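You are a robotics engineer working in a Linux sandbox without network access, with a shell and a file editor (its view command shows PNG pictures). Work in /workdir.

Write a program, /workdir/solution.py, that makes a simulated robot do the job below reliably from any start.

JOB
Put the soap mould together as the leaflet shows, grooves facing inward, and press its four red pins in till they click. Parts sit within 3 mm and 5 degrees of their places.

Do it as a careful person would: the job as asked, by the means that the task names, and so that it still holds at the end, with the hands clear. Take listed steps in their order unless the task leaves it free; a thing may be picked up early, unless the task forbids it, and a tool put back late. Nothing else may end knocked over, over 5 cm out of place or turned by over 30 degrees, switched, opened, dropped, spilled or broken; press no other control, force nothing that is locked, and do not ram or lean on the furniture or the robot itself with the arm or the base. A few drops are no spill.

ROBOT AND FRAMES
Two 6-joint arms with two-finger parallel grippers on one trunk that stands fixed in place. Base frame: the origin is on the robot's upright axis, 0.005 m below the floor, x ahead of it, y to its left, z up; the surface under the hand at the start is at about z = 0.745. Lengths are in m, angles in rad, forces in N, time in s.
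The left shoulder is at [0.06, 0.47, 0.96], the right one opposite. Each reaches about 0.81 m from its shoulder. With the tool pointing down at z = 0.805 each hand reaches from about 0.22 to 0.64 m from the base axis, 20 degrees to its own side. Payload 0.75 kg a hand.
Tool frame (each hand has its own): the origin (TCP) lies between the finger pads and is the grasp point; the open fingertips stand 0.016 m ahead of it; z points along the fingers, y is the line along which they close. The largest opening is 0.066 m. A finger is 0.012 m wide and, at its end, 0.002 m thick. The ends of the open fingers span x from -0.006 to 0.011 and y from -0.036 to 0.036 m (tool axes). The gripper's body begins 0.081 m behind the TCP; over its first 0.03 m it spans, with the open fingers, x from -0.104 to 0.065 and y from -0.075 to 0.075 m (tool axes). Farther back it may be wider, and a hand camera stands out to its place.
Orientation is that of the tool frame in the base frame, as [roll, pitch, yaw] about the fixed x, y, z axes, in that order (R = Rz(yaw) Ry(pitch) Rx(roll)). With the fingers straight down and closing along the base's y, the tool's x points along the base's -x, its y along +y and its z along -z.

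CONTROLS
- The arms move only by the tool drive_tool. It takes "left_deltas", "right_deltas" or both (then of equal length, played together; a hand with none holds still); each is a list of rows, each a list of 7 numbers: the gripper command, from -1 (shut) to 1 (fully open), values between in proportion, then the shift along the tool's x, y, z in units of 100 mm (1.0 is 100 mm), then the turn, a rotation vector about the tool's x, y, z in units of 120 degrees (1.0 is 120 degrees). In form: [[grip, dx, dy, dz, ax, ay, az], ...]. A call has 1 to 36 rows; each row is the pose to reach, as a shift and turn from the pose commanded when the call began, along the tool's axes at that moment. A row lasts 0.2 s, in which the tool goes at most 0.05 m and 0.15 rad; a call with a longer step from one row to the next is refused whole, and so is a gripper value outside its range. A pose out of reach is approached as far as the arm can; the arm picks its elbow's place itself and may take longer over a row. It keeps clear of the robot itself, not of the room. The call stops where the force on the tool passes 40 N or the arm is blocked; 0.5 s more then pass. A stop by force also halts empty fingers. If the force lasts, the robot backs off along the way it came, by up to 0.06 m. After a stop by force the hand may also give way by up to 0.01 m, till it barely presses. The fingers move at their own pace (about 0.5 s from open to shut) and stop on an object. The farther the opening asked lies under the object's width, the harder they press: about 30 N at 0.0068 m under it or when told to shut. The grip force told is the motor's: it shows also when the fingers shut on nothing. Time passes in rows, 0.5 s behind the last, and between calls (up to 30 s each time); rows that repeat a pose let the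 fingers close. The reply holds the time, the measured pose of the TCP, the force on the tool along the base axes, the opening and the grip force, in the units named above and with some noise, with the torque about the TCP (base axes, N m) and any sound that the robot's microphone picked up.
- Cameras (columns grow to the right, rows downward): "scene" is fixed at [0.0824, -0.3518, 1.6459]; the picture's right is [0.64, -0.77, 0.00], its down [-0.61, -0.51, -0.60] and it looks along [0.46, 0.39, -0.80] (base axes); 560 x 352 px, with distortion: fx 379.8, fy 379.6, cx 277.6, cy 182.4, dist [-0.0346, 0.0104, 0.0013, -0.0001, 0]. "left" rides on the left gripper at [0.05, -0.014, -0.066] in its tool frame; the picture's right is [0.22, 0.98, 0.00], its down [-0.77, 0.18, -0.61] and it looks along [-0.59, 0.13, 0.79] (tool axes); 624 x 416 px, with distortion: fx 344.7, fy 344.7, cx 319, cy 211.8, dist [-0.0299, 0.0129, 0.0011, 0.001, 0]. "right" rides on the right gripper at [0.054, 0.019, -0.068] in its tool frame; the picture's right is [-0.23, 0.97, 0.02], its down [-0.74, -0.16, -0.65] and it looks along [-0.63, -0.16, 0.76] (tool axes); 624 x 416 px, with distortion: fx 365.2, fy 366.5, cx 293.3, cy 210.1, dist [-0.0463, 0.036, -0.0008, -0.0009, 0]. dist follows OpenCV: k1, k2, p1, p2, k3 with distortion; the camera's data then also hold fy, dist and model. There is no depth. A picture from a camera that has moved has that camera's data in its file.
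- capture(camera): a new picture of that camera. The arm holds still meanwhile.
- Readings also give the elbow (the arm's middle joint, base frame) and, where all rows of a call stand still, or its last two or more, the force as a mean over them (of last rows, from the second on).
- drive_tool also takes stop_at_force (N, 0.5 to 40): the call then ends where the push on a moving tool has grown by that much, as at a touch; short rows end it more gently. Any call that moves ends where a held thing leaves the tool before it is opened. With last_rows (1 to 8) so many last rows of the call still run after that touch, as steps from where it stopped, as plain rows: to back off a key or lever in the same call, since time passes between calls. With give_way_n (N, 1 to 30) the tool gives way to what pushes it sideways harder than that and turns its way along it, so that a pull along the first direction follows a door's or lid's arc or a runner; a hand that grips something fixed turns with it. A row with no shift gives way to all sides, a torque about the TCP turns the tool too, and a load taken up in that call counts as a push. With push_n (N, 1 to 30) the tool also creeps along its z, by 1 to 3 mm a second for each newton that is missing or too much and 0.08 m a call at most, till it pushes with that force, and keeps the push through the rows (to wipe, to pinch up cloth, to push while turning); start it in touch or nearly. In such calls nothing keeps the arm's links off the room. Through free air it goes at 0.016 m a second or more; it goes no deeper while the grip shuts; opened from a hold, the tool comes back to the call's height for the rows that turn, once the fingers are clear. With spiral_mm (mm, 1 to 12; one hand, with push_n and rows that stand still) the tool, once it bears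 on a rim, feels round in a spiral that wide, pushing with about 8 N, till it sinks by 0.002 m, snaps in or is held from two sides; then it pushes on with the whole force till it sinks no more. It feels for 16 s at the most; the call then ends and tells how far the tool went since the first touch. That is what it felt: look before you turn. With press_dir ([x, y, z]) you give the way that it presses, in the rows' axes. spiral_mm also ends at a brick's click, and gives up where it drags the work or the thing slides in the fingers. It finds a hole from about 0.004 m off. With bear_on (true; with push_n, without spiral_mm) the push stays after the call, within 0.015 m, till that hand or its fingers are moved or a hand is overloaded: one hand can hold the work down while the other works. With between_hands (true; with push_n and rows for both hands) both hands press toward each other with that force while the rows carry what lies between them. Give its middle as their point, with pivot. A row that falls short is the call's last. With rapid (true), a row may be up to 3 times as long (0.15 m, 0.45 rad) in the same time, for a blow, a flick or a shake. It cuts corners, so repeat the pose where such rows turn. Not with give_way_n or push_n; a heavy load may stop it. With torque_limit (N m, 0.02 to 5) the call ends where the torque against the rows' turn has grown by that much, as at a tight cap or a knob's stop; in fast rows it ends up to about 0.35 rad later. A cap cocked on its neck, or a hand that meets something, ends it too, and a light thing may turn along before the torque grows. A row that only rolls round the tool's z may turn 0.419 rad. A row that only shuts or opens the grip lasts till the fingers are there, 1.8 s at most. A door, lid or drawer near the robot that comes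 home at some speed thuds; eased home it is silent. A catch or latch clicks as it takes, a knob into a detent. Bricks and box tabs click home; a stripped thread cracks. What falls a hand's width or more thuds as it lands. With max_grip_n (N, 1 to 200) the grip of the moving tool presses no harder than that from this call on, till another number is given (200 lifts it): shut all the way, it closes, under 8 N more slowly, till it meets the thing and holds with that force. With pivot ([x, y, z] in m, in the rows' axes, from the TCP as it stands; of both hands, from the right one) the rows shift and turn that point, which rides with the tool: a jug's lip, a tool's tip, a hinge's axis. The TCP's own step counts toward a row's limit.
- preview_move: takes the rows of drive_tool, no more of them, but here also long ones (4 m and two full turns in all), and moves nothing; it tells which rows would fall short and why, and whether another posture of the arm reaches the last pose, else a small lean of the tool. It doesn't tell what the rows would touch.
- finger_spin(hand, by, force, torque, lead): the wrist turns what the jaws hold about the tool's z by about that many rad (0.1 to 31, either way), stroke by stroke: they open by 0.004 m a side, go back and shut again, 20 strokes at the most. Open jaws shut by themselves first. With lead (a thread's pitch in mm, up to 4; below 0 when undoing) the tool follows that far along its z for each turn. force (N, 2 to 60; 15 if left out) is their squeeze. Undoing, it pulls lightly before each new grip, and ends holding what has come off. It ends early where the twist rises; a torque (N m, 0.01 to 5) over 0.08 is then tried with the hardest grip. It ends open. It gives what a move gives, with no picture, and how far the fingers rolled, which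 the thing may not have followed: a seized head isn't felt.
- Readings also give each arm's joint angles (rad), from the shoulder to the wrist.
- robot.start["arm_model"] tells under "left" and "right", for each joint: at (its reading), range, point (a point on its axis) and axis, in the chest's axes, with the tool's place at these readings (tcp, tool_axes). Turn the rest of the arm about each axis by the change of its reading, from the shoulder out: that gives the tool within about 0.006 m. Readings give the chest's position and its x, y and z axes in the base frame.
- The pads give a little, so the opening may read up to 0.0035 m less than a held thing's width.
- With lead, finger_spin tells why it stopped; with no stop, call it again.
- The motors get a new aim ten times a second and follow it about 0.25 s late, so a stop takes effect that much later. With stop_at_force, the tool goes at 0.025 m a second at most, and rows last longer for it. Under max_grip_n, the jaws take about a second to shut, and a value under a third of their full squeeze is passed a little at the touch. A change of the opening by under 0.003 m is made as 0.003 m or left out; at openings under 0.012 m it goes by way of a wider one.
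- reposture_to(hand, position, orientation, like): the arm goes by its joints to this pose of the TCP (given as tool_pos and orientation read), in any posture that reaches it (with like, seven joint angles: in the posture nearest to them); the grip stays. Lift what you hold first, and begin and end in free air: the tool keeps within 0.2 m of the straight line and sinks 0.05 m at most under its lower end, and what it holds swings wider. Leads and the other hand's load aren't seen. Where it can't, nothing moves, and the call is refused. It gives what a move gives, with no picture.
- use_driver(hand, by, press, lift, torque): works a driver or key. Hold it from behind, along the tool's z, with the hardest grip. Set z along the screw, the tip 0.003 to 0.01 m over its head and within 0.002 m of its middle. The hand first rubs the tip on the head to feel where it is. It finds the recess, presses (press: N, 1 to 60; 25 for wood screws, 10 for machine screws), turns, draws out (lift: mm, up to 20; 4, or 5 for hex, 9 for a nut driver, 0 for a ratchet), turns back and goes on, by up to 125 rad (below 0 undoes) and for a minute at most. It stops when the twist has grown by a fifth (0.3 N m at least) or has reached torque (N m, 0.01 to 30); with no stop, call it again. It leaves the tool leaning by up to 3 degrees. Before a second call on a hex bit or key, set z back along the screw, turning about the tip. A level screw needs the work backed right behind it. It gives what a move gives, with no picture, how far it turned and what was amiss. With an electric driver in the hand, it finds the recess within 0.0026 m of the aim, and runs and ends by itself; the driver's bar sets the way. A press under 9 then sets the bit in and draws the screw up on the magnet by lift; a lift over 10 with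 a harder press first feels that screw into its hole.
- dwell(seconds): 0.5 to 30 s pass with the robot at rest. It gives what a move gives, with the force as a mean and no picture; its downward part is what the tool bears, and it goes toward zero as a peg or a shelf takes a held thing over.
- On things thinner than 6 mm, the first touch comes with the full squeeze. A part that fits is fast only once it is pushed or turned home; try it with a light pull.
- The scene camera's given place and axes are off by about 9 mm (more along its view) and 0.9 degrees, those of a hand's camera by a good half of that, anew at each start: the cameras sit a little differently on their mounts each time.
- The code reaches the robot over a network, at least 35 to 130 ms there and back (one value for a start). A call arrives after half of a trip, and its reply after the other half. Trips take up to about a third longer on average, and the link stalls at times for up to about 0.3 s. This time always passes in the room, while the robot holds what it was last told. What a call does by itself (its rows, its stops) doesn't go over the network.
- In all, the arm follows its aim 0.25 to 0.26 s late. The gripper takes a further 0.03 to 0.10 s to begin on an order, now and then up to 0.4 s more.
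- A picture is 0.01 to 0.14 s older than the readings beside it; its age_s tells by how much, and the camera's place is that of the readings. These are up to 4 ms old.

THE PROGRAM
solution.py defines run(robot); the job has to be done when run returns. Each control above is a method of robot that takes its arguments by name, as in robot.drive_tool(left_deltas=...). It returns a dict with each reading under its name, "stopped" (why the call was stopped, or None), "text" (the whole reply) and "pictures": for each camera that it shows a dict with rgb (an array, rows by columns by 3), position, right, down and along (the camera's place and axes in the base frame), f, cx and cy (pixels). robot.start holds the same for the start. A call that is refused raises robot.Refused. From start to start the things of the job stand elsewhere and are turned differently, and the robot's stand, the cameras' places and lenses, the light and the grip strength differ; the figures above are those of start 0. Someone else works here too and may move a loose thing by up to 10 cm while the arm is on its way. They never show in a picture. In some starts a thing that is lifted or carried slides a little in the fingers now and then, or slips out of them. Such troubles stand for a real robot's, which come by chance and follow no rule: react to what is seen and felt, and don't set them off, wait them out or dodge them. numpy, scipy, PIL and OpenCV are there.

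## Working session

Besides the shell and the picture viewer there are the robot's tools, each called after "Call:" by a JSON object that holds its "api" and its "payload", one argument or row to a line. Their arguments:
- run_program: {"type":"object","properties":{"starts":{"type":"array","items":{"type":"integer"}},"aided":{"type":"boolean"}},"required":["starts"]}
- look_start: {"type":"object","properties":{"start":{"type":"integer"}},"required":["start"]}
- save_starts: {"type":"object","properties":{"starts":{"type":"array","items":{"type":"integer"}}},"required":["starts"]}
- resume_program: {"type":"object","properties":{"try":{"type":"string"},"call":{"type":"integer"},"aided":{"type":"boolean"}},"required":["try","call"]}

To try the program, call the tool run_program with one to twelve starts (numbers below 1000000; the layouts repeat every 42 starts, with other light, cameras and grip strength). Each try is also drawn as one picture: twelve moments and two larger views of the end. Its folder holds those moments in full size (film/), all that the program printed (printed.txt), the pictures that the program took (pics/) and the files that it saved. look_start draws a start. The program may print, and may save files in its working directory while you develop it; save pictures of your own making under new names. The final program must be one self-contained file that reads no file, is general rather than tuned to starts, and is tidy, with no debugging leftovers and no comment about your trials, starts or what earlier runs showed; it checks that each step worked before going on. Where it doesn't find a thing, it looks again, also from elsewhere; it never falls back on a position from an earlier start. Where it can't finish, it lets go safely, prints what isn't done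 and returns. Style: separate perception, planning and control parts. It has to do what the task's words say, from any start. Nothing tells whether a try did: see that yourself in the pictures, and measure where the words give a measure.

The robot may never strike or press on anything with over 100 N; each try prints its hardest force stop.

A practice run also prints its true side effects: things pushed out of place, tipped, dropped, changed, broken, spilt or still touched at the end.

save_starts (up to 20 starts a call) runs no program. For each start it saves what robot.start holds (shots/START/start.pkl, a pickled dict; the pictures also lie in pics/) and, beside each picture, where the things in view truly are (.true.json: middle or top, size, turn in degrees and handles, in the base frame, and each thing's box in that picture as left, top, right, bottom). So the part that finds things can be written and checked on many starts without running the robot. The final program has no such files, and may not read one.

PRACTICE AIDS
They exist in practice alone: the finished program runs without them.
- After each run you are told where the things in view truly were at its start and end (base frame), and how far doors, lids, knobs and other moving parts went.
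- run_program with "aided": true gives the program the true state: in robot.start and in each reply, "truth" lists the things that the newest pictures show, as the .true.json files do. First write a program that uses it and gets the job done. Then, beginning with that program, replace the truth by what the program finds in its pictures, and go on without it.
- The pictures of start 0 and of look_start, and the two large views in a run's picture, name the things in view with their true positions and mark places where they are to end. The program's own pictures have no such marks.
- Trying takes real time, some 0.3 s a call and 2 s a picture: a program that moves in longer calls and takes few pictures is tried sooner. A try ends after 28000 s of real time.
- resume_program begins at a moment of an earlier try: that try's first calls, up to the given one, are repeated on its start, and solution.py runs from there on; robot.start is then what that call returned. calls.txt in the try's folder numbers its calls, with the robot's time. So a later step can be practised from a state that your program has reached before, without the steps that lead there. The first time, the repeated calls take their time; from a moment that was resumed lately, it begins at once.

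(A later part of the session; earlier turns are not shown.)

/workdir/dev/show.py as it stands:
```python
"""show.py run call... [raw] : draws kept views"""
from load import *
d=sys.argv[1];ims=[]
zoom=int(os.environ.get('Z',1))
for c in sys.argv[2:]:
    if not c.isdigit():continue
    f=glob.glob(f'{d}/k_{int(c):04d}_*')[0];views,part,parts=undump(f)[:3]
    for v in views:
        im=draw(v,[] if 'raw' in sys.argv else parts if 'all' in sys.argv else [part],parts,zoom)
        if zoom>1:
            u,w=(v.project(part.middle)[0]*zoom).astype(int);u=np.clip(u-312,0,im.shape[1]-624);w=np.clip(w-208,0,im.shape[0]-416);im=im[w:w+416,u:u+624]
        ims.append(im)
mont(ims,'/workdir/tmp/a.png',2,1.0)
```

```bash
cd /workdir && cat src/f_*.py; ls runs/029_start2 | head -80
```

```text
# ==================================================================================================
# Perception: keeping track of the loose parts, the mould and the hands' loads
# ==================================================================================================

FAINT, POOR, GOOD = 0.24, 0.3, 0.45  # qualities of a fit


def hold_basis(tool, part):
    """Turns twists about the fingertips, along the tool's axes, into twists of a held part."""
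    axes, lever = tool[:3, :3], part.pose[:3, 3] - apply(tool, [0, 0, 0.01])
    return np.block([[axes, np.cross(axes.T, lever).T], [np.zeros((3, 3)), axes]])


def hold_spread(tool, part, looseness=1.0):
    """How unsure a held part's pose is: mostly along the pads, and a little by the arm's readings."""
    basis = hold_basis(tool, part) * looseness * [0.003, 0.0005, 0.003, 0.02, 0.06, 0.012]
    return basis @ basis.T + spread(0.3 * MM, 0.0015)


def pad_twists(tool, part, along, deep, pitch):
    """Twists of a part between the pads: all combinations of some steps along x and z and round y."""
    return grid(along, [0], deep, [0], pitch, [0]) @ hold_basis(tool, part).T


def slide_along(views, bench, part, covariance):
    """Moves a bar to where it fits best along its length, which its long edges alone don't tell."""
    pose, finds = part.pose, []
    twists = np.outer(span(0.009, 0.001), np.r_[pose[:3, 0], 0, 0, 0])
    for slide in span(0.045, 0.015):
        part.pose = pose @ shift(slide)
        finds.append((try_pose(views, [part], bench.parts, covariance, twists) - abs(slide), part.pose))
    part.pose = max(finds, key=lambda find: find[0])[1]
    note("  slide", np.array([q for q, _ in finds]) * 100, length(part.pose[:3, 3] - pose[:3, 3]) / MM)  #DBG


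def find_load(views, bench, arm, carried=False):
    """Searches for how the load lies between the fingers, first where it was, then ever more widely."""
    part, tool = arm.load, arm.tool()

    def attempt(x, z, pitch):
        part.pose = tool @ shift(x, 0, z + 0.01) @ turn("y", pitch) @ shift(z=-0.01) @ arm.hold
        twists = pad_twists(tool, part, span(0.007, 0.001), span(0.007, 0.001), span(0.09, 0.01))
        return try_pose(views, [part], bench.parts, hold_spread(tool, part), twists), part.pose

    quality, pose = try_pose(views, [part], bench.parts, hold_spread(tool, part)), part.pose
    first = quality  #DBG
    slips = grid(span(0.024 * carried, 0.012), span(0.012 * carried, 0.012), span(0.48, 0.16))
    for slip in slips[np.argsort(length(slips * [1, 1, 0.06]))]:
        if quality > GOOD and slip[:2 if part.kind == "pin" else 3].any():  # a pin's head fits at any slant
            continue
        found = attempt(*slip)
        if found[0] > (max(quality, POOR) + 0.06 if slip.any() else quality + 0.04):
            quality, pose = found
    note(" load", first, quality, offset(inverse(tool) @ pose @ inverse(arm.hold), np.eye(4)) * 1e3, arm.opening / MM)  #DBG
    if quality > POOR:
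        part.pose = pose
        if carried and part.kind != "pin":
            slide_along(views, bench, part, hold_spread(tool, part))
        arm.hold = inverse(tool) @ part.pose
    part.pose = tool @ arm.hold
    return quality > POOR


def follow(views, bench, parts, reach=0.008):
    """Looks for some resting parts near where they were; leaves them there if the fit is poor."""
    before = parts[0].pose
    twists = sliding_twists(before, span(reach, reach / 6), span(reach, reach / 8), span(6 * reach, reach))
    quality = try_pose(views, parts, bench.parts, part_spread(parts[0]), twists)
    note("  follow", parts[0].kind, len(parts), quality, offset(parts[0].pose, before) * 1e3)  #DBG
    if quality < POOR:
        move_together(parts, before)
    return quality > POOR


def belied(views, bench, parts):
    """Whether some parts should show well in the views, but don't."""
    found, expected = Fit(trace_all(views, parts, bench.parts, 4), None).evidence(width=2.0)
    return expected > 40 and found < POOR * expected


def track_part(views, bench, part):
    """Fits a loose part and its neighbours anew; tells whether it is still about where it was."""
    others, before = [other for other in bench.loose if other is not part], part.middle
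    for holder in others:
        if holder.kind == "holder" and part.gap_to(holder) < -0.002:
            follow(views, bench, [part] + [other for other in others if other.gap_to(holder) < -0.002])
    for other in others:
        if part.gap_to(other) < 0.04:
            follow(views, bench, [other], 0.003)
    found = follow(views, bench, [part])
    if found and part.kind != "pin":
        slide_along(views, bench, part, part_spread(part))
    keep("part", views, part, bench.parts)  #DBG
    return found and length(part.middle - before) < 0.02


def find_seated(views, bench, part, least=FAINT):
    """Tells whether a part is at its seat, and finds how it lies there: maybe some way up, or askew."""
    if part.kind == "pin":
        ways = shift(z=np.arange(0, 0.05, 0.008))
    else:
        first, second = grid(*[[0] + [height * MM for height, _ in GATES[part.kind]]] * 2).T
        ways = shift(z=(first + second) / 2) @ turn("y", (first - second) / part.size[0])
    twists = grid(span(0.003, 0.001), span(0.003, 0.001), span(0.004, 0.001), [0], [0], [0])
    views, before, finds = closest_views(views, part, 4) or views, part.pose, []
    covariance = flat_spread(1 * MM, 0.01, 2 * MM, 0.015)
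    for part.pose in (before, *bench.seat_pose(part.kind, part.seat) @ ways):
        finds.append((try_pose(views, [part], bench.parts, covariance, twists) - 0.04 * bool(finds), part.pose))
    quality, part.pose = max(finds, key=lambda find: find[0])
    note("  seated", part.kind, part.seat, np.array([q for q, _ in finds]) * 100)  #DBG
    if quality < least * (0.55 if part.kind == "long divider" else 1):  # white on white
        part.pose = before
        return False
    fit(views, bench.parts, [([part], covariance)], [other for other in bench.mould if other is not part])
    return True


def review_mould(views, bench):
    """Checks the parts in the mould, and looks for any more in the seats whose turn it is."""
    for part in bench.mould[:0:-1]:
        if find_seated(views, bench, part):
            bench.judge(part)
        elif not part.checked or bench.is_free(part) and belied(views, bench, [part]):
            bench.parts.remove(part)
    for kind, index in bench.open_seats:
        part = Part(kind, bench.seat_pose(kind, index), bench.base.scale, index)
        vacant = all((other.kind, other.seat) != (kind, index) for other in bench.parts)
        if vacant and (kind, index) in bench.due_seats and find_seated(views, bench, part, POOR):
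            doubles = [other for other in bench.parts if other.kind == kind and part.gap_to(other) < 0]
            if all(other in bench.loose for other in doubles):
                bench.parts = [other for other in bench.parts if other not in doubles] + [part]
                bench.judge(part)


def find_mould(views, bench):
    """Finds the mould anew, wherever it may have been moved; tells whether that worked."""
    mould, rough, finds = bench.mould, find_base(views, bench.table), []
    for pose in [bench.base.pose] + ([rough.pose] if rough else []):
        move_together(mould, pose)
        twists = sliding_twists(pose, span(0.016, 0.002), span(0.016, 0.002), span(0.07, 0.01))
        finds.append((try_pose(views, mould, bench.parts, flat_spread(0.004, 0.02), twists), bench.base.pose))
    quality, pose = max(finds, key=lambda find: find[0])
    move_together(mould, pose)
    note("mould", quality, pose[:3, 3] / MM, yaw_of(pose) / DEG)  #DBG
    return quality > POOR


def track_mould(views, bench, arm=None):
    """Fits the mould as a whole, then part by part together with an arm's load."""
    mould, pinned = bench.mould, sum(part.kind == "pin" and part.checked for part in bench.mould) > 1
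    before = bench.base.pose  #DBG
    for part in mould[1:]:
        if pinned and part.checked:
            part.pose = bench.seat_pose(part.kind, part.seat)
    if belied(views, bench, mould) and not follow(views, bench, mould):
        raise Setback("the mould is not where it was")
    fit(views, bench.parts, [(mould, flat_spread(0.4 * MM, 0.002))])
    groups = [([arm.load], hold_spread(arm.tool(), arm.load, 0.3))] if arm else []
    for part in mould[1:]:
        if part.checked and not pinned and belied(views, bench, [part]):
            follow(views, bench, [part])
        play = flat_spread(0.15 * MM, 0.0015) if pinned else flat_spread(0.3 * MM, 0.003)
        groups.append(([part], play if part.checked else spread(0.001, 0.01)))
    result = fit(views, bench.parts, groups, [bench.base])
    note("  mould", result.quality(*mould), offset(bench.base.pose, before)[[0, 1, 5]] * 1e3, *[bench.misses(p)[:2, :2] / MM for p in mould if "wall" in p.kind])  #DBG
    if arm:
        arm.hold = inverse(arm.tool()) @ arm.load.pose
    return result
calls.txt
ck_0053_step0.pkl
ck_0079_step0.pkl
ck_0087_step0.pkl
ck_0091_over.pkl
ck_0123_step1.pkl
ck_0133_step1.pkl
ck_0138_over.pkl
ck_0164_step2.pkl
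ck_0172_step2.pkl
ck_0176_over.pkl
ck_0224_step3.pkl
ck_0232_step3.pkl
ck_0246_step3.pkl
ck_0250_over.pkl
ck_0318_setback.pkl
ck_0324_setback.pkl
ck_0330_setback.pkl
ck_0336_setback.pkl
film
film.png
k_0079_stock.pkl
k_0081_part.pkl
k_0083_part.pkl
k_0091_watch.pkl
k_0095_watch.pkl
k_0102_watch.pkl
k_0111_watch.pkl
k_0118_watch.pkl
k_0123_placed.pkl
k_0125_part.pkl
k_0127_part.pkl
k_0138_watch.pkl
k_0142_watch.pkl
k_0149_watch.pkl
k_0156_watch.pkl
k_0159_watch.pkl
k_0164_placed.pkl
k_0166_part.pkl
k_0168_part.pkl
k_0176_watch.pkl
k_0180_watch.pkl
k_0186_watch.pkl
k_0190_watch.pkl
k_0196_watch.pkl
k_0200_watch.pkl
k_0205_watch.pkl
k_0208_watch.pkl
k_0211_watch.pkl
k_0219_watch.pkl
k_0224_placed.pkl
k_0226_part.pkl
k_0228_part.pkl
k_0239_hold.pkl
k_0250_watch.pkl
k_0254_watch.pkl
k_0261_watch.pkl
k_0270_watch.pkl
k_0279_watch.pkl
k_0282_watch.pkl
k_0292_watch.pkl
k_0295_watch.pkl
k_0305_watch.pkl
k_0318_watch.pkl
notes.txt
pics
printed.txt
rec.pkl
solution.py
```

```bash
cd /workdir && export OPENBLAS_NUM_THREADS=1 && python dev/show.py runs/029_start2 295 305 318 && for s in 3 18; do echo == $s; n=$(grep -m1 "mould is not where" runs/029_start$s/notes.txt | awk '{print $1}'); awk -v n=$n '$1>=n-45 && $1<=n' runs/029_start$s/notes.txt | grep -v "shift\|settle" | cut -c1-160; done
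```

```text
== 3
 366  494.4   guide 2.200 [-0.4 -2.2 4.6 -1.3 -0.6 -1.7] 0.044
 367  495.4   guide 2.200 [-0.4 -2.7 6.9 -1.3 -1.4 -0.2] -0.154
 368  496.1   guide 2.200 [1.1 -1.9 9.0 0.2 -0.1 2.4] -0.803
 369  497.1   guide -2.800 [1.5 -2.1 6.4 0.6 -0.4 -0.4] 1.179
 370  497.8   guide -2.800 [1.5 -2.0 3.4 0.6 -0.2 -3.6] 0.178
 372  497.8  load 0.651 0.651 [-0.2 0.1 -0.4 -0.8 -3.0 3.2] 14.700
 372  497.8   mould 0.787 [-0.0 0.0 0.6] [-0.3 -0.7 -0.3 -1.3] [-0.9 0.0 -0.9 -1.0] [1.5 -0.2 1.5 -0.7]
 372  497.8  AT 20.552 [1.6 -1.3 3.0 0.1 -0.4 -3.7] push 0.178 
 373  499.0   guide 2.200 [1.0 -1.5 2.8 -0.5 -1.1 -4.4] -1.000
 374  499.8   guide 2.200 [-0.2 -1.2 2.7 -1.7 -1.3 -5.0] -0.865
 375  500.6   guide 2.200 [0.5 -0.7 2.8 -1.0 -1.1 -4.4] -1.066
 376  501.3   guide 2.200 [0.7 -0.7 3.1 -0.8 -1.2 -3.8] 0.281
 377  502.1   guide 2.200 [0.5 -0.4 3.4 -1.0 -0.9 -3.6] -0.674
 378  503.1   guide -2.800 [2.3 0.6 0.4 0.9 -0.2 -4.3] -0.910
 379  503.8   guide -2.800 [2.3 0.6 -0.9 0.9 -0.1 -5.1] -1.167
 380  504.6   guide -2.800 [2.5 0.7 -1.3 1.1 0.1 -5.2] -0.111
 381  505.4   guide -2.800 [2.8 0.6 -1.8 1.4 0.3 -5.4] 1.200
 383  505.4  load 0.556 0.639 [-0.5 0.1 -0.7 2.0 23.0 3.4] 14.700
 383  505.4   mould 0.797 [0.0 0.1 0.1] [-0.3 -0.7 -0.3 -1.3] [-1.0 0.0 -1.0 -0.7] [1.6 -0.7 1.6 -0.6]
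 383  505.4  AT 20.552 [1.6 0.7 0.0 -0.1 -0.3 -7.8] push 1.200 
 383  505.4 CAUGHT short wall 0 20.300 [1.0 0.0] [1.0 0.0]
 384  506.8   guide 5.000 [-1.1 -0.2 2.1 -3.0 -1.4 -8.8] -0.636
 386  506.8  load 0.557 0.622 [-0.4 0.0 -0.5 0.8 -2.1 -0.8] 14.700
 386  506.8   mould 0.773 [-0.1 -0.1 -0.5] [-0.3 -0.7 -0.3 -1.3] [-1.0 0.2 -1.0 -0.4] [1.7 0.1 1.7 -0.1]
 386  506.8  AT 20.552 [-0.5 -0.5 1.6 -1.3 -0.7 -8.9] push -0.636 
 387  507.8   guide 2.200 [-0.6 -0.3 2.4 -1.4 -0.4 -8.4] -1.475
 388  508.5   guide 2.200 [-0.4 0.1 2.4 -1.2 -0.1 -8.1] 0.577
 389  509.5   guide -2.800 [0.7 0.1 -1.5 -0.2 0.1 -12.1] 0.808
 390  510.3   guide -2.800 [0.4 0.2 -1.4 -0.4 0.1 -12.2] -1.186
 391  511.0   guide -2.800 [1.2 0.4 -2.2 0.4 0.2 -12.0] -1.448
 393  511.0  load 0.632 0.632 [-0.1 0.1 -1.2 8.1 1.5 4.4] 14.700
 393  511.0   mould 0.795 [-0.0 0.1 -0.7] [-0.3 -0.7 -0.3 -1.3] [-1.2 0.2 -1.2 -0.4] [1.9 -0.3 1.9 -0.1]
 393  511.0  AT 20.552 [0.8 0.6 -1.3 -0.3 -0.6 -11.6] push -1.448 
 393  511.0 THROUGH short wall 0 20.300 [0.0 0.0] attempt 1
 394  512.2   guide 2.200 [0.3 2.6 14.3 0.0 2.7 5.4] 0.454
 395  513.1   guide 2.200 [0.6 2.3 13.9 0.4 2.9 5.9] 3.149
 396  514.1   guide -2.800 [1.3 2.1 12.6 1.1 3.1 5.7] 6.368
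 398  514.1  load 0.556 0.628 [-0.3 0.1 -0.4 8.2 32.1 8.4] 14.700
 398  514.1   mould 0.797 [0.2 -0.0 -1.0] [-0.3 -0.7 -0.3 -1.3] [-1.4 0.2 -1.4 0.1] [2.0 -0.6 2.0 -0.6]
 398  514.1  AT 3.948 [0.3 2.6 14.4 -0.2 2.2 2.4] push 6.368 
 398  514.1 CAUGHT short wall 0 3.900 [1.0 1.0] [1.0 1.0]
 399  515.9   guide 5.000 [-2.1 0.2 -19.2 -3.9 -2.1 -36.0] -0.243
 400  517.2   guide 5.000 [0.0 0.6 -8.0 -2.0 -1.3 -26.5] -0.770
 401  518.6   guide 5.000 [1.6 1.0 3.3 -0.7 -0.4 -17.1] -0.036
 402  519.8   guide 5.000 [-0.1 1.3 6.1 -2.6 -0.4 -16.3] -4.290
 403  520.9   guide 5.000 [-0.7 -0.3 12.8 -3.4 -0.2 -11.0] -4.142
 404  521.9   guide 5.000 [1.2 -1.5 17.8 -1.6 -1.8 -6.1] -5.956
 405  522.9   guide 5.000 [1.4 -1.5 23.7 -1.3 -2.4 -0.1] -5.877
 406  523.8   guide 5.000 [0.6 -1.6 27.6 -2.2 -2.8 3.7] -4.155
 407  524.6   guide 5.000 [0.7 1.4 28.5 -2.0 0.3 5.2] -4.017
 411  527.1  load 0.520 0.520 [-0.4 -0.1 0.8 27.0 -12.5 -20.4] 15.200
 411  527.1   follow base 4 0.236 [0.1 -0.3 -0.0 -0.0 0.5 -3.3]
 411  527.1 SETBACK the mould is not where it was
 411  527.1 CHECKPOINT setback
== 18
 452  680.9   guide 2.200 [-0.2 0.5 0.2 -0.3 1.2 2.2] -2.188
 453  681.8   guide 2.200 [-2.5 0.0 -1.0 -2.6 1.2 2.0] -1.828
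 454  682.8   guide 2.200 [-2.5 0.7 0.5 -2.5 1.5 4.4] -1.135
 455  683.7   guide 2.200 [-2.0 0.7 1.1 -2.1 1.6 4.8] -0.635
 456  684.5   guide 2.200 [1.1 -0.0 4.5 1.0 0.9 7.3] -0.475
 457  685.4   guide 2.200 [2.2 0.4 4.3 2.1 1.0 6.5] -2.349
 458  686.2   guide 2.200 [1.4 0.6 2.5 1.3 0.8 4.7] -2.147
 459  687.0   guide 2.200 [-0.3 0.7 2.0 -0.4 0.7 4.7] -2.541
 460  688.3   guide -2.800 [-0.5 0.9 -0.5 -0.6 0.9 0.8] -3.315
 461  689.3   guide -2.800 [0.1 1.9 -2.7 0.0 0.6 -2.9] 1.620
 463  689.3  load 0.215 0.456 [0.4 -0.1 0.1 4.7 51.7 0.8] 15.000
 463  689.3   mould 0.700 [-0.6 -0.1 -2.6] [0.6 0.1 0.6 -0.8] [0.4 1.3 0.4 -1.2] [-0.3 -1.3 -0.3 -1.3]
 463  689.3  AT 20.843 [-1.1 1.2 -10.3 0.8 0.7 0.3] push 1.620 
 463  689.3 CAUGHT short wall 0 20.300 [1.0 1.0] [0.0 1.0]
 464  691.1   guide 5.000 [-2.4 -1.0 -8.6 -0.3 0.1 3.8] -0.572
 466  691.1  load 0.570 0.570 [0.2 0.0 -0.1 12.9 2.2 -2.3] 15.000
 466  691.1   mould 0.597 [-0.1 -0.3 -0.4] [-0.3 -0.3 -0.3 -0.5] [0.8 1.2 0.8 -1.4] [-0.3 -1.3 -0.3 -1.3]
 466  691.1  AT 20.843 [-2.5 -0.7 -9.1 0.1 0.4 3.8] push -0.572 
 467  692.3   guide 2.200 [-2.5 -0.7 -9.0 0.1 0.4 4.0] 0.381
 468  693.2   guide 2.200 [-1.9 -0.2 -9.1 0.6 0.4 3.5] -1.999
 469  694.0   guide 2.200 [-2.1 -0.1 -9.8 0.4 0.1 2.5] -1.360
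 470  695.0   guide -2.800 [-1.4 0.6 -11.2 1.0 0.2 -0.5] 2.324
 471  695.9   guide -2.800 [-1.4 0.6 -11.3 1.0 0.2 -0.6] 2.393
 472  696.7   guide -2.800 [-1.4 0.6 -11.3 1.0 0.2 -0.6] 2.622
 473  697.6   guide -2.800 [-1.3 0.5 -11.2 1.0 0.3 -0.6] 1.948
 474  698.4   guide -2.800 [-1.3 0.4 -11.1 1.1 0.4 -0.6] 2.677
 475  699.2   guide -2.800 [-1.3 0.3 -11.1 1.1 0.4 -0.6] 2.956
 477  699.2  load 0.497 0.538 [0.0 0.0 -0.1 6.9 17.1 -0.0] 15.000
 477  699.2   mould 0.709 [-0.0 -0.1 0.5] [-0.5 -0.6 -0.5 -0.4] [1.0 1.2 1.0 -1.5] [-0.3 -1.3 -0.3 -1.3]
 477  699.2  AT 20.843 [-2.3 -0.1 -13.2 0.6 0.5 0.4] push 2.956 
 477  699.2 CAUGHT short wall 0 20.300 [0.0 1.0] [0.0 1.0]
 478  701.2   guide 5.000 [-2.7 -1.6 -32.1 1.1 0.9 -15.9] -0.334
 479  702.6   guide 5.000 [-2.1 -1.3 -24.1 1.9 1.9 -6.1] -0.665
 480  703.9   guide 5.000 [-3.6 -1.1 -22.3 0.6 2.6 -3.0] -4.968
 481  705.1   guide 5.000 [-3.4 -0.5 -15.3 0.8 2.4 4.9] -5.570
 482  706.1   guide 5.000 [-2.6 -4.4 -4.6 1.7 -0.3 15.4] -2.194
 483  707.4   guide 5.000 [-1.6 -6.6 1.6 2.8 -0.6 22.2] -4.135
 484  708.2   guide 5.000 [-1.4 -5.8 3.7 3.0 0.3 24.0] -2.314
 485  709.1   guide 5.000 [-0.9 -2.9 6.6 3.4 2.6 26.0] -1.246
 486  709.9   guide 5.000 [-0.9 -1.5 5.7 3.3 3.3 24.6] -4.154
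 490  713.0  load 0.103 0.518 [-1.2 0.1 0.8 16.0 147.9 -26.0] 15.400
 490  713.0   follow long wall 1 0.070 [-1.8 3.9 -0.0 -0.0 0.1 -30.8]
 490  713.0   follow long wall 1 0.566 [-4.8 -2.3 -0.0 0.3 0.1 43.5]
 490  713.0   mould 0.440 [0.0 -0.0 0.2] [-0.5 -0.4 -0.5 -0.4] [2.7 -9.9 2.5 -0.5] [-0.3 -1.3 -0.3 -1.3]
 490  713.0  AT 42.919 [-6.0 0.2 13.7 -1.9 -1.1 34.2] push -1.557 
 490  713.0    turn [30.8 -47.9 153.1 -264.8 -195.4 290.3] 2
 491  714.7    turn [-1.7 32.8 -3.1 -101.1 28.2 109.1] 1
 495  718.2   guide 5.000 [-3.1 0.5 10.5 -0.2 1.2 6.6] -1.409
 497  718.2  load 0.057 0.541 [-2.5 -0.1 1.9 3.4 269.3 0.3] 15.100
 497  718.2   follow base 4 0.287 [-5.0 2.1 0.1 0.3 -2.7 35.0]
 497  718.2 SETBACK the mould is not where it was
 497  718.2 CHECKPOINT setback
```

View /workdir/tmp/a.png

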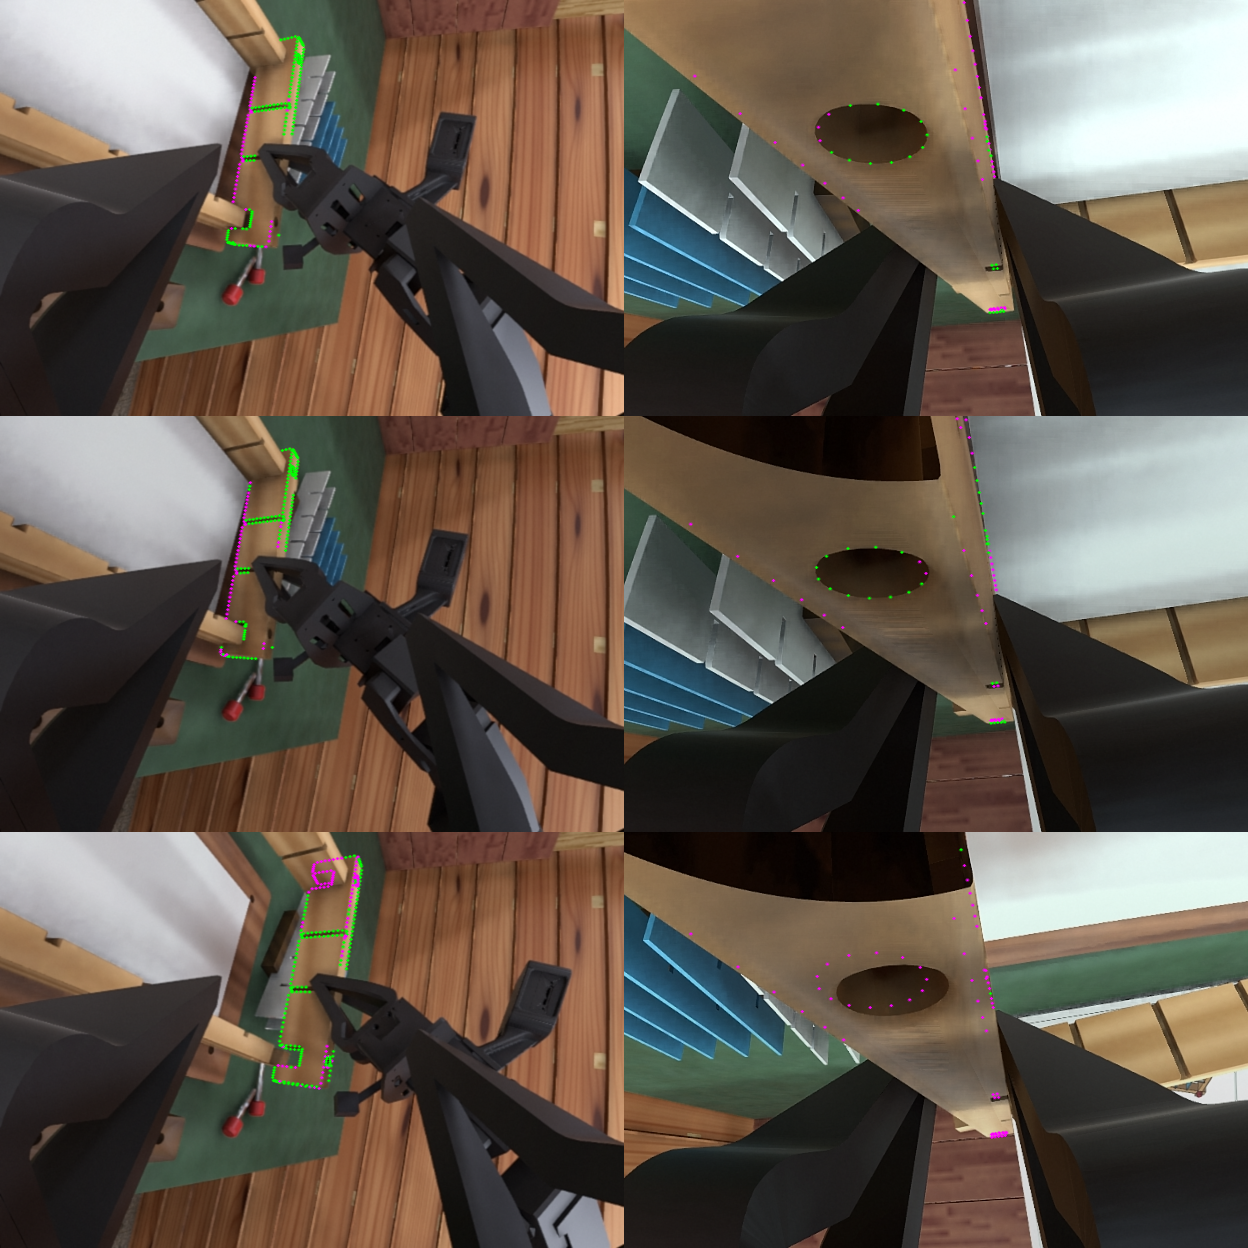

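```bash
cd /workdir && grep -n "CAUGHT\|THROUGH\|ROUTE\|SETBACK\|PLACED" runs/029_start10/notes.txt | cut -d: -f2- | cut -c1-150 | head -70; echo; awk '$1>=540 && $1<=592' runs/029_start12/notes.txt | grep -v "shift\|settle\|guide" | cut -c1-200 | tail -30
```

```text
  80  125.1 ROUTE 0.1 long wall pick L x0 z21 t15u at [364.8 582.0]
  88  166.5 ROUTE 0.0 long wall fit L 0
  93  178.4 SETBACK the long wall slipped out of the left hand
 149  274.0 ROUTE 0.5 long wall pick L x-14 z21 t15u at [418.4 319.0]
 157  307.4 ROUTE 0.2 long wall fit L 0
 177  327.4 THROUGH long wall 0 3.900 [0.0 0.0] attempt 0
 186  334.0 PLACED long wall 0 True [0.6 -0.3 0.1 0.6 -0.3 0.6 0.5 -0.3 0.4]
 186  334.0 ROUTE 0.8 long wall pick L x-28 z21 t-15d at [588.8 160.3]
 195  352.0 ROUTE 0.0 long wall fit L 1
 217  378.7 THROUGH long wall 1 3.900 [0.0 0.0] attempt 0
 227  386.4 PLACED long wall 1 True [0.2 -0.0 0.7 0.2 -0.5 0.4 0.3 -0.9 0.5]
 227  386.4 ROUTE 0.1 short wall pick L x-14 z21 t-0u at [350.3 466.6]
 237  411.6 SETBACK the short wall slipped out of the left hand
 267  452.4 PLACED long wall 1 True [0.1 0.1 1.2 0.1 -0.3 0.3 0.2 -1.1 0.7]
 267  452.4 PLACED long wall 0 True [0.8 0.3 0.6 0.8 0.1 0.4 0.9 0.0 0.5]
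 267  452.4 ROUTE 0.1 short wall pick L x-14 z21 t-0u at [455.7 411.3]
 277  488.4 ROUTE 0.0 short wall fit L 1
 303  512.7 THROUGH short wall 1 41.800 [0.0 0.0] attempt 0
 312  517.8 CAUGHT short wall 1 20.300 [0.0 1.0] [1.0 1.0]
 321  522.8 CAUGHT short wall 1 20.300 [0.0 1.0] [0.0 1.0]
 332  529.6 CAUGHT short wall 1 20.300 [0.0 1.0] [0.0 1.0]
 347  539.6 CAUGHT short wall 1 20.300 [0.0 1.0] [0.0 1.0]
 378  563.1 THROUGH short wall 1 41.800 [0.0 0.0] attempt 0
 391  571.5 CAUGHT short wall 1 20.300 [0.0 1.0] [1.0 1.0]
 402  578.1 CAUGHT short wall 1 20.300 [1.0 1.0] [0.0 1.0]
 412  584.2 CAUGHT short wall 1 20.300 [0.0 1.0] [0.0 1.0]
 423  591.1 CAUGHT short wall 1 20.300 [0.0 1.0] [0.0 1.0]
 455  615.0 CAUGHT short wall 1 41.800 [1.0 0.0] [1.0 0.0]
 464  621.3 THROUGH short wall 1 41.800 [0.0 0.0] attempt 1
 475  627.7 CAUGHT short wall 1 20.300 [0.0 1.0] [1.0 1.0]
 485  633.9 CAUGHT short wall 1 20.300 [1.0 1.0] [0.0 1.0]
 500  643.8 CAUGHT short wall 1 20.300 [0.0 1.0] [0.0 1.0]
 514  653.1 CAUGHT short wall 1 20.300 [0.0 1.0] [0.0 1.0]
 542  673.8 THROUGH short wall 1 41.800 [0.0 0.0] attempt 1
 551  678.9 CAUGHT short wall 1 20.300 [0.0 1.0] [1.0 1.0]
 560  684.3 CAUGHT short wall 1 20.300 [1.0 1.0] [1.0 1.0]
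 572  692.1 CAUGHT short wall 1 20.300 [1.0 1.0] [1.0 1.0]
 584  701.1 CAUGHT short wall 1 20.300 [1.0 1.0] [0.0 1.0]
 584  701.1 THROUGH short wall 1 20.300 [0.0 1.0] attempt 16
 618  726.3 CAUGHT short wall 1 41.800 [1.0 0.0] [1.0 0.0]
 626  732.2 THROUGH short wall 1 41.800 [0.0 0.0] attempt 2
 634  736.5 CAUGHT short wall 1 20.300 [0.0 1.0] [1.0 1.0]
 644  742.9 CAUGHT short wall 1 20.300 [0.0 1.0] [1.0 1.0]
 653  749.4 CAUGHT short wall 1 20.300 [1.0 1.0] [0.0 1.0]
 664  756.5 CAUGHT short wall 1 20.300 [0.0 1.0] [0.0 1.0]
 664  756.5 THROUGH short wall 1 20.300 [0.0 1.0] attempt 20
 692  776.2 THROUGH short wall 1 41.800 [0.0 0.0] attempt 2
 702  782.0 CAUGHT short wall 1 20.300 [0.0 1.0] [1.0 1.0]
 710  786.9 CAUGHT short wall 1 20.300 [0.0 1.0] [1.0 1.0]
 725  797.3 CAUGHT short wall 1 20.300 [1.0 1.0] [1.0 1.0]
 737  806.0 THROUGH short wall 1 20.300 [0.0 1.0] attempt 23
 763  824.3 THROUGH short wall 1 41.800 [0.0 0.0] attempt 2
 773  830.6 CAUGHT short wall 1 20.300 [1.0 0.0] [1.0 1.0]
 784  837.9 CAUGHT short wall 1 20.300 [1.0 1.0] [1.0 1.0]
 800  849.0 CAUGHT short wall 1 20.300 [1.0 1.0] [0.0 1.0]
 811  857.4 CAUGHT short wall 1 20.300 [0.0 1.0] [0.0 1.0]
 811  857.4 THROUGH short wall 1 20.300 [0.0 1.0] attempt 27
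 816  863.9 SETBACK the short wall does not go in
 821  871.0 PLACED long wall 1 False [-2.7 -4.3 0.7 -2.7 0.2 0.3 -2.6 -2.3 0.5]
 821  871.0 PLACED long wall 0 False [2.0 -4.6 0.8 1.9 1.4 0.2 2.0 -2.0 0.5]
 821  871.0 PLACED long wall 0 False [1.9 -4.5 0.8 1.9 1.4 0.3 2.0 -2.0 0.5]
 821  871.0 PLACED long wall 1 False [-0.6 -2.9 0.9 -0.6 -0.2 0.7 -0.6 -1.9 0.8]
 831  886.5 ROUTE 1.5 long wall pick L x0 z21 t27d at [532.8 141.6]
 842  918.9 ROUTE 0.1 long wall fit L 0
 866  939.1 THROUGH long wall 0 3.900 [0.0 0.0] attempt 0
 883  950.6 PLACED long wall 0 True [1.0 0.1 0.2 1.0 -0.8 -0.5 1.1 -0.6 -0.1]
 883  950.6 ROUTE 0.6 long wall pick L x0 z21 t-0u at [365.5 112.2]
 894  979.7 ROUTE 0.0 long wall fit L 1
 921 1004.7 THROUGH long wall 1 3.900 [0.0 0.0] attempt 0
 933 1013.6 PLACED long wall 1 True [0.4 -1.2 0.7 0.4 -1.3 0.9 0.4 -1.4 0.8]

 559  734.3  load 0.408 0.408 [0.5 -0.1 -0.7 -8.4 -25.6 -0.2] 17.200
 559  734.3   mould 0.753 [0.1 0.0 -0.2] [0.0 -0.3 0.0 -0.3] [-0.1 -0.1 -0.1 -0.1] [0.0 -0.0 0.0 0.0] [0.0 0.0 -0.0 -0.0]
 559  734.3  AT 50.317 [-1.0 0.6 -2.6] push -3.580 
 559  734.3 THROUGH pin 2 51.700 [0.0] attempt 0
 565  741.7 CHECKPOINT step6
 566  744.0  watcher 1.672 0.778 [111.6 42.5 140.4]
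 569  746.1   seated pin 2 [69.1 18.1 22.1 20.0 63.4 63.7 63.2 19.2]
 569  746.1   mould 0.676 [-0.0 -0.1 1.1] [0.0 -0.3 0.0 -0.2] [-0.1 -0.1 -0.1 -0.1] [0.1 -0.0 0.1 -0.3] [0.0 0.0 -0.0 -0.0]
 569  746.1 PLACED pin 2 False [-1.4 -0.5 31.2 3.1 -0.9 31.1]
 571  750.4  press 2 0.744 [-1.1 0.2 33.3] [-0.2 -1.0 3.4]
 572  751.2  press 2 0.306 [-0.9 -0.1 31.4] [0.6 -1.2 3.1]
 573  751.9  press 2 2.747 [-0.2 -0.9 30.9] [1.6 -2.0 5.8]
 574  752.9  press 5 3.981 [-2.0 1.6 24.8] [1.4 -2.4 7.1]
 575  753.6  press 2 6.222 [-1.5 1.1 24.7] [-4.9 5.7 7.0]
 576  754.6  press 5 8.020 [-0.3 -0.1 23.3] [3.4 -3.1 11.5]
 577  755.6  press 8 12.232 [-0.3 -0.2 23.1] [2.6 -2.7 15.7]
 578  756.3  press 11 13.167 [-0.7 0.5 21.9] [2.1 -2.7 16.4]
 579  757.3  press 14 13.598 [-1.5 1.5 17.9] [1.9 -1.9 16.7]
 580  758.0  press 14 14.017 [-1.0 1.7 14.9] [2.5 -1.2 17.1]
 581  758.8  press 14 14.507 [-1.3 2.0 11.6] [1.7 -1.8 17.6]
 582  759.6  press 14 14.236 [-1.5 2.3 8.5] [1.7 -1.8 17.3]
 583  760.3  press 14 15.966 [-1.1 2.1 6.7] [1.8 -0.8 18.9]
 584  761.1  press 14 17.839 [-0.9 2.0 6.7] [0.8 -0.1 20.6]
 585  761.8  press 17 20.540 [-0.4 1.6 6.4] [2.8 -1.4 23.8]
 586  762.6 TEXT None ['heard: snap']
 586  762.6  press 20 17.122 [-0.6 3.8 1.0] [4.1 -2.5 20.4]
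 589  767.9 CHECKPOINT step7
 589  767.9  costs [999.0]
 589  767.9 SETBACK there is no way to put in a pin
 589  767.9 CHECKPOINT setback
```

```bash
cd /workdir && cat src/c_*.py
```

```text
# ==================================================================================================
# Models: the kit. Measures are in mm; all of them scale together by a factor that is measured.
# A flat part has x along it, z up and its origin under its middle; a wall's grooves face +y.
# A pin has its origin at its point and z toward its head.
# ==================================================================================================

BOARD, LINER = (287.4, 222.3, 16.75), (212.0, 148.6, 3.9)
CORNER_X, CORNER_Y = 114.0, 82.3  # the pins' holes
WALL_THICKNESS, WALL_HEIGHT = 15.3, 41.8
NOTCH_WIDTH, NOTCH_DEPTH = 17.15, 21.5
GROOVE_WIDTH, GROOVE_DEPTH = 4.4, 3.83
LONG_GROOVES, SHORT_GROOVES = (-64.5, -21.5, 21.5, 64.5), (-25.4, 25.4)
DIVIDER_THICKNESS, DIVIDER_HEIGHT, SLOT_WIDTH, SLOT_DEPTH = 3.0, 36.9, 3.6, 19.3
PIN_LENGTH, PIN_RADIUS, HEAD_LENGTH, HEAD_RADIUS = 70.0, 3.55, 18.3, 9.55
RIM, LAP, SHAFT = BOARD[2] + WALL_HEIGHT, WALL_HEIGHT - NOTCH_DEPTH, PIN_LENGTH - HEAD_LENGTH
PIN_SLOPE = (HEAD_RADIUS - PIN_RADIUS) / SHAFT  # of a pin that lies flat
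PIN_RIMS = ((1.8, 0.0, "steel", -90, -20),  # radius, z, material, how the faces below and above it slope
            (9.2, 52.0, "red", -90, 0), (9.55, 67.0, "red", 0, 45), (6.6, 70.0, "red", 45, 90))
BLOCK, HOLDER = (172.3, 34.3, 32.0), (176.3, 95.6, 18.6)
HOLDER_FLOOR = 8.8
LEAFLET, LEAFLET_LEAN = (460.0, 30.0, 350.0), 33 * DEG  # generous: it is only to be kept clear of

COLOURS = {"mat": (95, 140, 105), "wall": (230, 170, 105), "board": (185, 128, 90),
           "white": (235, 235, 232), "blue": (95, 160, 215), "red": (220, 50, 60),
           "steel": (190, 185, 180), "block": (125, 90, 70), "holder": (80, 60, 52),
           "hole": (45, 30, 20)}
MATERIAL = {name: index for index, name in enumerate(COLOURS)}
UNPAINTED = -1


def edge_samples(points, tangents, weight, paint=UNPAINTED):
    """Rows of point, tangent, weight, and the material that is known to lie on the left."""
    rows = np.empty((len(points), 8))
    rows[:, :3], rows[:, 3:6], rows[:, 6], rows[:, 7] = points * MM, tangents, weight, paint
    return rows


def circle(count):
    """Radial and tangential unit vectors round the z axis."""
    spokes = turn("z", np.arange(count) * 2 * np.pi / count)
    return spokes[:, :3, 0], spokes[:, :3, 1]


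class Shape:
    """A rigid shape: boxes that fill it, and sample points on its edges."""
    softness = 0.0  # how blurred its edges look

    def __init__(self):
        self.boxes = np.empty((0, 2, 3))
        self.materials = np.empty(0, int)
        self.samples = np.empty((0, 8))

    def outline(self, eye):
        """The edge samples that may show from this point of view."""
        return self.samples

    def add_box(self, low, high, material):
        self.boxes = np.concatenate([self.boxes, np.array([[low, high]]) * MM])
        self.materials = np.append(self.materials, MATERIAL[material])
        self.low, self.high = self.boxes[:, 0].min(0), self.boxes[:, 1].max(0)

    def add_edge(self, start, end, weight, trim):
        size, along = length(end - start), unit(end - start)
        trim = min(trim, size / 2)
        count = max(1, round((size - 2 * trim) / (1.2 if size < 6 else 2 if size < 20 else 4)))
        places = trim + (np.arange(count) + 0.5) / count * (size - 2 * trim)
        self.samples = np.r_[self.samples, edge_samples(start + np.outer(places, along), along, weight)]

    def add_holes(self, centres, radius):
        radial, tangent = circle(14)
        rims = [edge_samples(c + radius * radial, tangent, 1.5, MATERIAL["hole"]) for c in centres]
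        self.samples = np.vstack([self.samples, *rims])
        return self

    def add_solid(self, size, material, cuts=(), floor=0.0, trim=1.0, top=1.0, foot=0.3, upright=1.0):
        """A block less some box-shaped cuts; top, foot and upright weigh its kinds of edges."""
        low = np.array([-size[0] / 2, -size[1] / 2, floor])
        bounds = np.clip(np.reshape([(low, low + size), *cuts], (-1, 3)), low, low + size)
        planes = [np.unique(column) for column in bounds.T]
        middles = np.stack(np.meshgrid(*[(p[1:] + p[:-1]) / 2 for p in planes], indexing="ij"), -1)
        filled = np.ones(middles.shape[:3], bool)
        for cut_low, cut_high in cuts:
            filled &= ~((middles > cut_low) & (middles < cut_high)).all(-1)
        for i, layer in enumerate(filled):
            j, k = np.nonzero(layer)
            self.add_box((planes[0][i], planes[1][j.min()], planes[2][k.min()]),
                         (planes[0][i + 1], planes[1][j.max() + 1], planes[2][k.max() + 1]), material)
        for axis in range(3):
            cells = np.moveaxis(np.pad(filled, 1), axis, 2).astype(int)
            convex = cells[1:, 1:] + cells[:-1, 1:] + cells[1:, :-1] + cells[:-1, :-1] == 1
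            ends = np.argwhere(np.diff(convex, axis=2))
            ends = np.insert(ends[:, :2], axis, ends[:, 2], axis=1)
            for start, end in np.stack([planes[k][ends[:, k]] for k in range(3)], -1).reshape(-1, 2, 3):
                weight = upright if axis == 2 else foot if start[2] == floor else top
                if weight:
                    self.add_edge(start, end, weight, trim)
        return self


class PinShape(Shape):
    """A round pin, whose outline depends on the point of view."""
    softness = 0.8 * MM

    def __init__(self):
        super().__init__()
        neck, head = PIN_LENGTH - HEAD_LENGTH, 0.95 * HEAD_RADIUS
        self.add_box((-PIN_RADIUS, -PIN_RADIUS, 0), (PIN_RADIUS, PIN_RADIUS, neck), "steel")
        self.add_box((-head, -head, neck), (head, head, PIN_LENGTH), "red")

    def outline(self, eye):
        eye, neck, up = eye / MM, PIN_LENGTH - HEAD_LENGTH, np.array([0, 0, 1.0])
        facing, rows = unit(eye * [1, 1, 0]), []
        for sign in (-1, 1):
            aside = sign * np.cross(up, facing)
            shaft = PIN_RADIUS * aside + np.outer(np.arange(6, neck - 1, 1.5), up)
            to_head, rays = (neck + HEAD_LENGTH / 2) * up - shaft, unit(eye - shaft)
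            clear = length(np.cross(to_head, rays)) > 1.3 * HEAD_RADIUS
            rows.append(edge_samples(shaft[clear], sign * up, 0.5, MATERIAL["steel"]))
            flank = HEAD_RADIUS * aside + np.outer(np.arange(neck + 2, PIN_LENGTH - 3.5, 1.2), up)
            rows.append(edge_samples(flank, sign * up, 1.0, MATERIAL["red"]))
        for radius, height, material, *slopes in PIN_RIMS:
            radial, tangent = circle(int(8 + 3.4 * radius))
            rim = radius * radial + height * up
            lower, upper = (((np.cos(slope) * radial + np.sin(slope) * up) * (eye - rim)).sum(1) > 0
                            for slope in np.radians(slopes))
            shows = (lower != upper) & ((height > neck + 2) | (radial @ facing > -0.9))
            way = np.where(upper, 1, -1)[shows, None]
            rows.append(edge_samples(rim[shows], way * tangent[shows], 1.0, MATERIAL[material]))
        return np.vstack(rows)


def wall_shape(size, corner, grooves, notch_up):
    cuts = [((x - GROOVE_WIDTH / 2, WALL_THICKNESS / 2 - GROOVE_DEPTH, -1),
             (x + GROOVE_WIDTH / 2, 99, 99)) for x in grooves]
    bottom, top = (WALL_HEIGHT - NOTCH_DEPTH, 99) if notch_up else (-1, NOTCH_DEPTH)
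    cuts += [((x - NOTCH_WIDTH / 2, -99, bottom), (x + NOTCH_WIDTH / 2, 99, top))
             for x in (-corner, corner)]
    shape = Shape().add_solid((size, WALL_THICKNESS, WALL_HEIGHT), "wall", cuts)
    return shape.add_holes(grid((-corner, corner), [0], [bottom if notch_up else WALL_HEIGHT]), 4.3)


def divider_shape(size, material, slots, slots_up):
    bottom, top = (DIVIDER_HEIGHT - SLOT_DEPTH, 99) if slots_up else (-1, SLOT_DEPTH)
    cuts = [((x - SLOT_WIDTH / 2, -99, bottom), (x + SLOT_WIDTH / 2, 99, top)) for x in slots]
    return Shape().add_solid((size, DIVIDER_THICKNESS, DIVIDER_HEIGHT), material, cuts)


SHAPES = {
    "base": Shape().add_solid(BOARD, "board", trim=8, top=0.6, foot=0.25, upright=0)
                   .add_solid(LINER, "white", floor=BOARD[2], trim=3, foot=0, upright=0)
                   .add_holes(grid((-CORNER_X, CORNER_X), (-CORNER_Y, CORNER_Y), [BOARD[2]]), 4.0),
    "long wall": wall_shape(270.0, CORNER_X, LONG_GROOVES, True),
    "short wall": wall_shape(206.5, CORNER_Y, SHORT_GROOVES, False),
    "long divider": divider_shape(218.2, "white", LONG_GROOVES, True),
    "short divider": divider_shape(154.9, "blue", SHORT_GROOVES, False),
    "pin": PinShape(),
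    "block": Shape().add_solid(BLOCK, "block", trim=4, upright=0)
                    .add_holes(grid(LONG_GROOVES, [0], [BLOCK[2]]), 4.15),
    "holder": Shape().add_solid(HOLDER, "holder", trim=4, top=0.5, foot=0.15, upright=0),
    "leaflet": Shape().add_solid(LEAFLET, "white", top=0, foot=0, upright=0),
}


def seat(x, y, z, degrees=0):
    return shift(x * MM, y * MM, z * MM) @ turn("z", degrees * DEG)


# Where the parts belong on the base, in the leaflet's order. The base's +y points away from the robot.
SEATS = {
    "long wall": [seat(0, CORNER_Y, BOARD[2], 180), seat(0, -CORNER_Y, BOARD[2])],
    "short wall": [seat(CORNER_X, 0, BOARD[2], 90), seat(-CORNER_X, 0, BOARD[2], -90)],
    "pin": [seat(x, y, RIM - SHAFT) for y in (CORNER_Y, -CORNER_Y) for x in (-CORNER_X, CORNER_X)],
    "long divider": [seat(0, y, RIM - DIVIDER_HEIGHT) for y in SHORT_GROOVES[::-1]],
    "short divider": [seat(x, 0, RIM - DIVIDER_HEIGHT, 90) for x in LONG_GROOVES],
}
# The heights over its seat at which each kind has to slip into, or past, the parts of another kind.
GATES = {
    "long wall": ((LINER[2], "base"),),
    "short wall": ((WALL_HEIGHT, "long wall"), (LAP, "long wall"), (LINER[2], "base")),
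    "pin": ((SHAFT, "short wall"),),
    "long divider": ((DIVIDER_HEIGHT, "short wall"),),
    "short divider": ((DIVIDER_HEIGHT, "long wall"), (DIVIDER_HEIGHT - SLOT_DEPTH, "long divider")),
}


class Part:
    """One thing on the table, where it is believed to be."""

    def __init__(self, kind, pose, scale, seat=None):
        self.kind, self.pose, self.scale = kind, pose, scale
        self.seat = seat  # its index in SEATS once it is in the mould
        self.checked = False  # whether it has been seen to sit there properly
        self.quality = 1.0  # of the fit by which it was found

    @property
    def shape(self):
        return SHAPES[self.kind]

    @property
    def size(self):
        return (self.shape.high - self.shape.low) * self.scale

    @property
    def middle(self):
        return apply(self.pose, [0, 0, self.size[2] / 2])

    @property
    def top(self):
        return apply(self.pose, [0, 0, self.size[2]])

    @property
    def marks(self):
        """The points, in its own frame, by which its place is judged: the leading ones, then its top."""
        x, _, z = self.size
        ends = [[0, 0, 0]] if self.kind == "pin" else [[-x / 2, 0, 0], [x / 2, 0, 0]]
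        return np.array(ends + [[0, 0, z]])

    def balls(self):
        """Balls (x, y, z, radius) that roughly fill the part, in its own frame."""
        x, y, z = self.size
        if self.kind == "pin":
            shaft = [[0, 0, h, PIN_RADIUS] for h in range(3, 52, 8)]
            head = [0, 0, PIN_LENGTH - HEAD_LENGTH / 2, HEAD_RADIUS]
            return np.array(shaft + [head]) * MM * self.scale
        radius = min(y, z) / 2
        rows = [np.linspace(radius, side - radius, int((side - 2 * radius) / 0.014 + 1.9))
                for side in (x, y, z)]
        return grid(*rows, [radius]) - [x / 2, y / 2, 0, 0]

    def gap_to(self, other):
        balls = self.balls()
        return (other.distance(apply(self.pose, balls[:, :3])) - balls[:, 3]).min()

    def distance(self, points):
        """Signed distance of points from the part, leaving out its notches and grooves."""
        local = apply(inverse(self.pose), points) / self.scale
        shape = self.shape
        boxes = shape.boxes if len(shape.boxes) <= 2 else [(shape.low, shape.high)]
        return np.minimum.reduce([box_distance(local, *box) for box in boxes]) * self.scale


class Bench:
    """The robot's arms, the table and the things on it."""

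    def __init__(self, arms, table):
        self.arms, self.table = arms, table
        self.base, self.parts = None, []
        self.homes = {}  # the base and the block as they stood before they were moved
        self.outline = None  # of the table's top
        self.fence = np.array([0.2, -0.98, 0]), 0.62  # a wary guess at the room's wall, till it is seen
        self.setbacks, self.dice = 0, np.random.default_rng(0)

    def other(self, arm):
        return self.arms[arm is self.arms[0]]

    @property
    def mould(self):
        return [self.base] + [part for part in self.parts if part.seat is not None]

    @property
    def resting(self):
        return [part for part in self.parts if all(part is not arm.load for arm in self.arms)]

    @property
    def loose(self):
        return [part for part in self.resting if part.seat is None and part.kind not in ("base", "leaflet")]

    @property
    def open_seats(self):
        taken = [(part.kind, part.seat) for part in self.parts if part.checked]
        return [(kind, k) for kind in SEATS for k in range(len(SEATS[kind])) if (kind, k) not in taken]

    @property
    def due_seats(self):
        """The open seats whose turn it is."""
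        return [seat for seat in self.open_seats if seat[0] == self.open_seats[0][0]]

    def whim(self, count):
        """Random costs, growing with the setbacks in a row, so that a plan that failed isn't repeated."""
        return self.setbacks * self.dice.random(count)

    def inset(self, point):
        """How far a point lies inside the table's outline."""
        return cv2.pointPolygonTest(self.outline, (float(point[0]), float(point[1])), True)

    def seat_pose(self, kind, index):
        local = SEATS[kind][index]
        return self.base.pose @ frame(local[:3, :3], local[:3, 3] * self.base.scale)

    def misses(self, part):
        """How far a seated part's marks are off their places, along the seat's axes."""
        return apply(inverse(self.seat_pose(part.kind, part.seat)) @ part.pose, part.marks) - part.marks

    def sits(self, part):
        """Whether a seated part is near enough its place; all but bare long walls are held in it if down."""
        bare = part.kind == "long wall" and self.is_free(part)
        limits = (5, 5, 2.4) if not bare else (2.2, 3.6, 2.4) if part.checked else (1.6, 2.6, 2.4)
        misses = self.misses(part) / MM
        return (np.c_[np.abs(misses[:, :2]), misses[:, 2]] < limits).all()

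    def is_free(self, part):
        """Whether a seated part could be taken out again."""
        covered = any(mate == part.kind for other in self.mould[1:] for _, mate in GATES[other.kind])
        return not covered and part.kind != "pin"

    def judge(self, part):
        """Counts a part that has been measured in its seat as done, as yet to be pressed, or as loose."""
        note("PLACED", part.kind, part.seat, self.sits(part), self.misses(part) / MM)  #DBG
        if part.kind == "pin":
            *aside, height = self.misses(part)[0] / MM
            stays = length(aside) < 5
            part.checked = stays and height < (2.5 if part.checked else 1.0)
        else:
            stays = part.checked = self.sits(part) or not self.is_free(part)
        part.seat = part.seat if stays else None

    def crossings(self, kind, index, gate):
        """Where a seat meets the parts at one of its gates: the points as they should be and as they are."""
        seat, (height, mate_kind), pairs = self.seat_pose(kind, index), gate, []
        if mate_kind == "base":
            reach = np.abs(SEATS[kind][index][:3, 0]) @ LINER / 2
            return np.array([apply(seat, grid((-reach, reach), [0], [height]) * MM * self.base.scale)] * 2)
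        for mate in self.mould[1:]:
            home = self.seat_pose(mate.kind, mate.seat)
            along, across, up = apply(inverse(home) @ seat, [0, 0, height * MM * mate.scale])
            if mate.kind == mate_kind and (kind != "pin" or abs(across) < 0.01):
                pairs.append([apply(pose, [along, 0, up]) for pose in (home, mate.pose)])
        return np.swapaxes(pairs, 0, 1)

    def berth(self, kind, index, gate):
        """A seat's pose, moved with the parts that it meets at one of its gates."""
        points = self.crossings(kind, index, gate)[..., :2]
        (proper, actual), lines = points.mean(1), (points[:, -1] - points[:, 0]) @ [1, 1j]
        motion = shift(*actual) @ turn("z", np.angle(lines[1] * lines[0].conj())) @ shift(*-proper)
        return motion @ self.seat_pose(kind, index)

    def clearance(self, centres, radii, ignore=(), table=True):
        """How far each set of balls stays from the furniture and the resting things."""
        gaps = np.minimum(centres[..., 2] - self.table if table else 1.0, box_distance(centres, *PLATFORM))
        gaps = np.minimum(gaps, self.fence[1] - centres @ self.fence[0])
        for part in self.resting:
            if part not in ignore:
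                corners = apply(part.pose, grid(*zip(part.shape.low, part.shape.high)) * part.scale)
                low, high = corners.min(0) - 0.08, corners.max(0) + 0.08
                near = (centres[..., 2] < high[2]) & (centres[..., 0] > low[0])
                near &= (centres[..., 1] > low[1]) & (centres[..., 1] < high[1])
                gaps[near] = np.minimum(gaps[near], part.distance(centres[near]))
        return (gaps - radii).min(-1)
```

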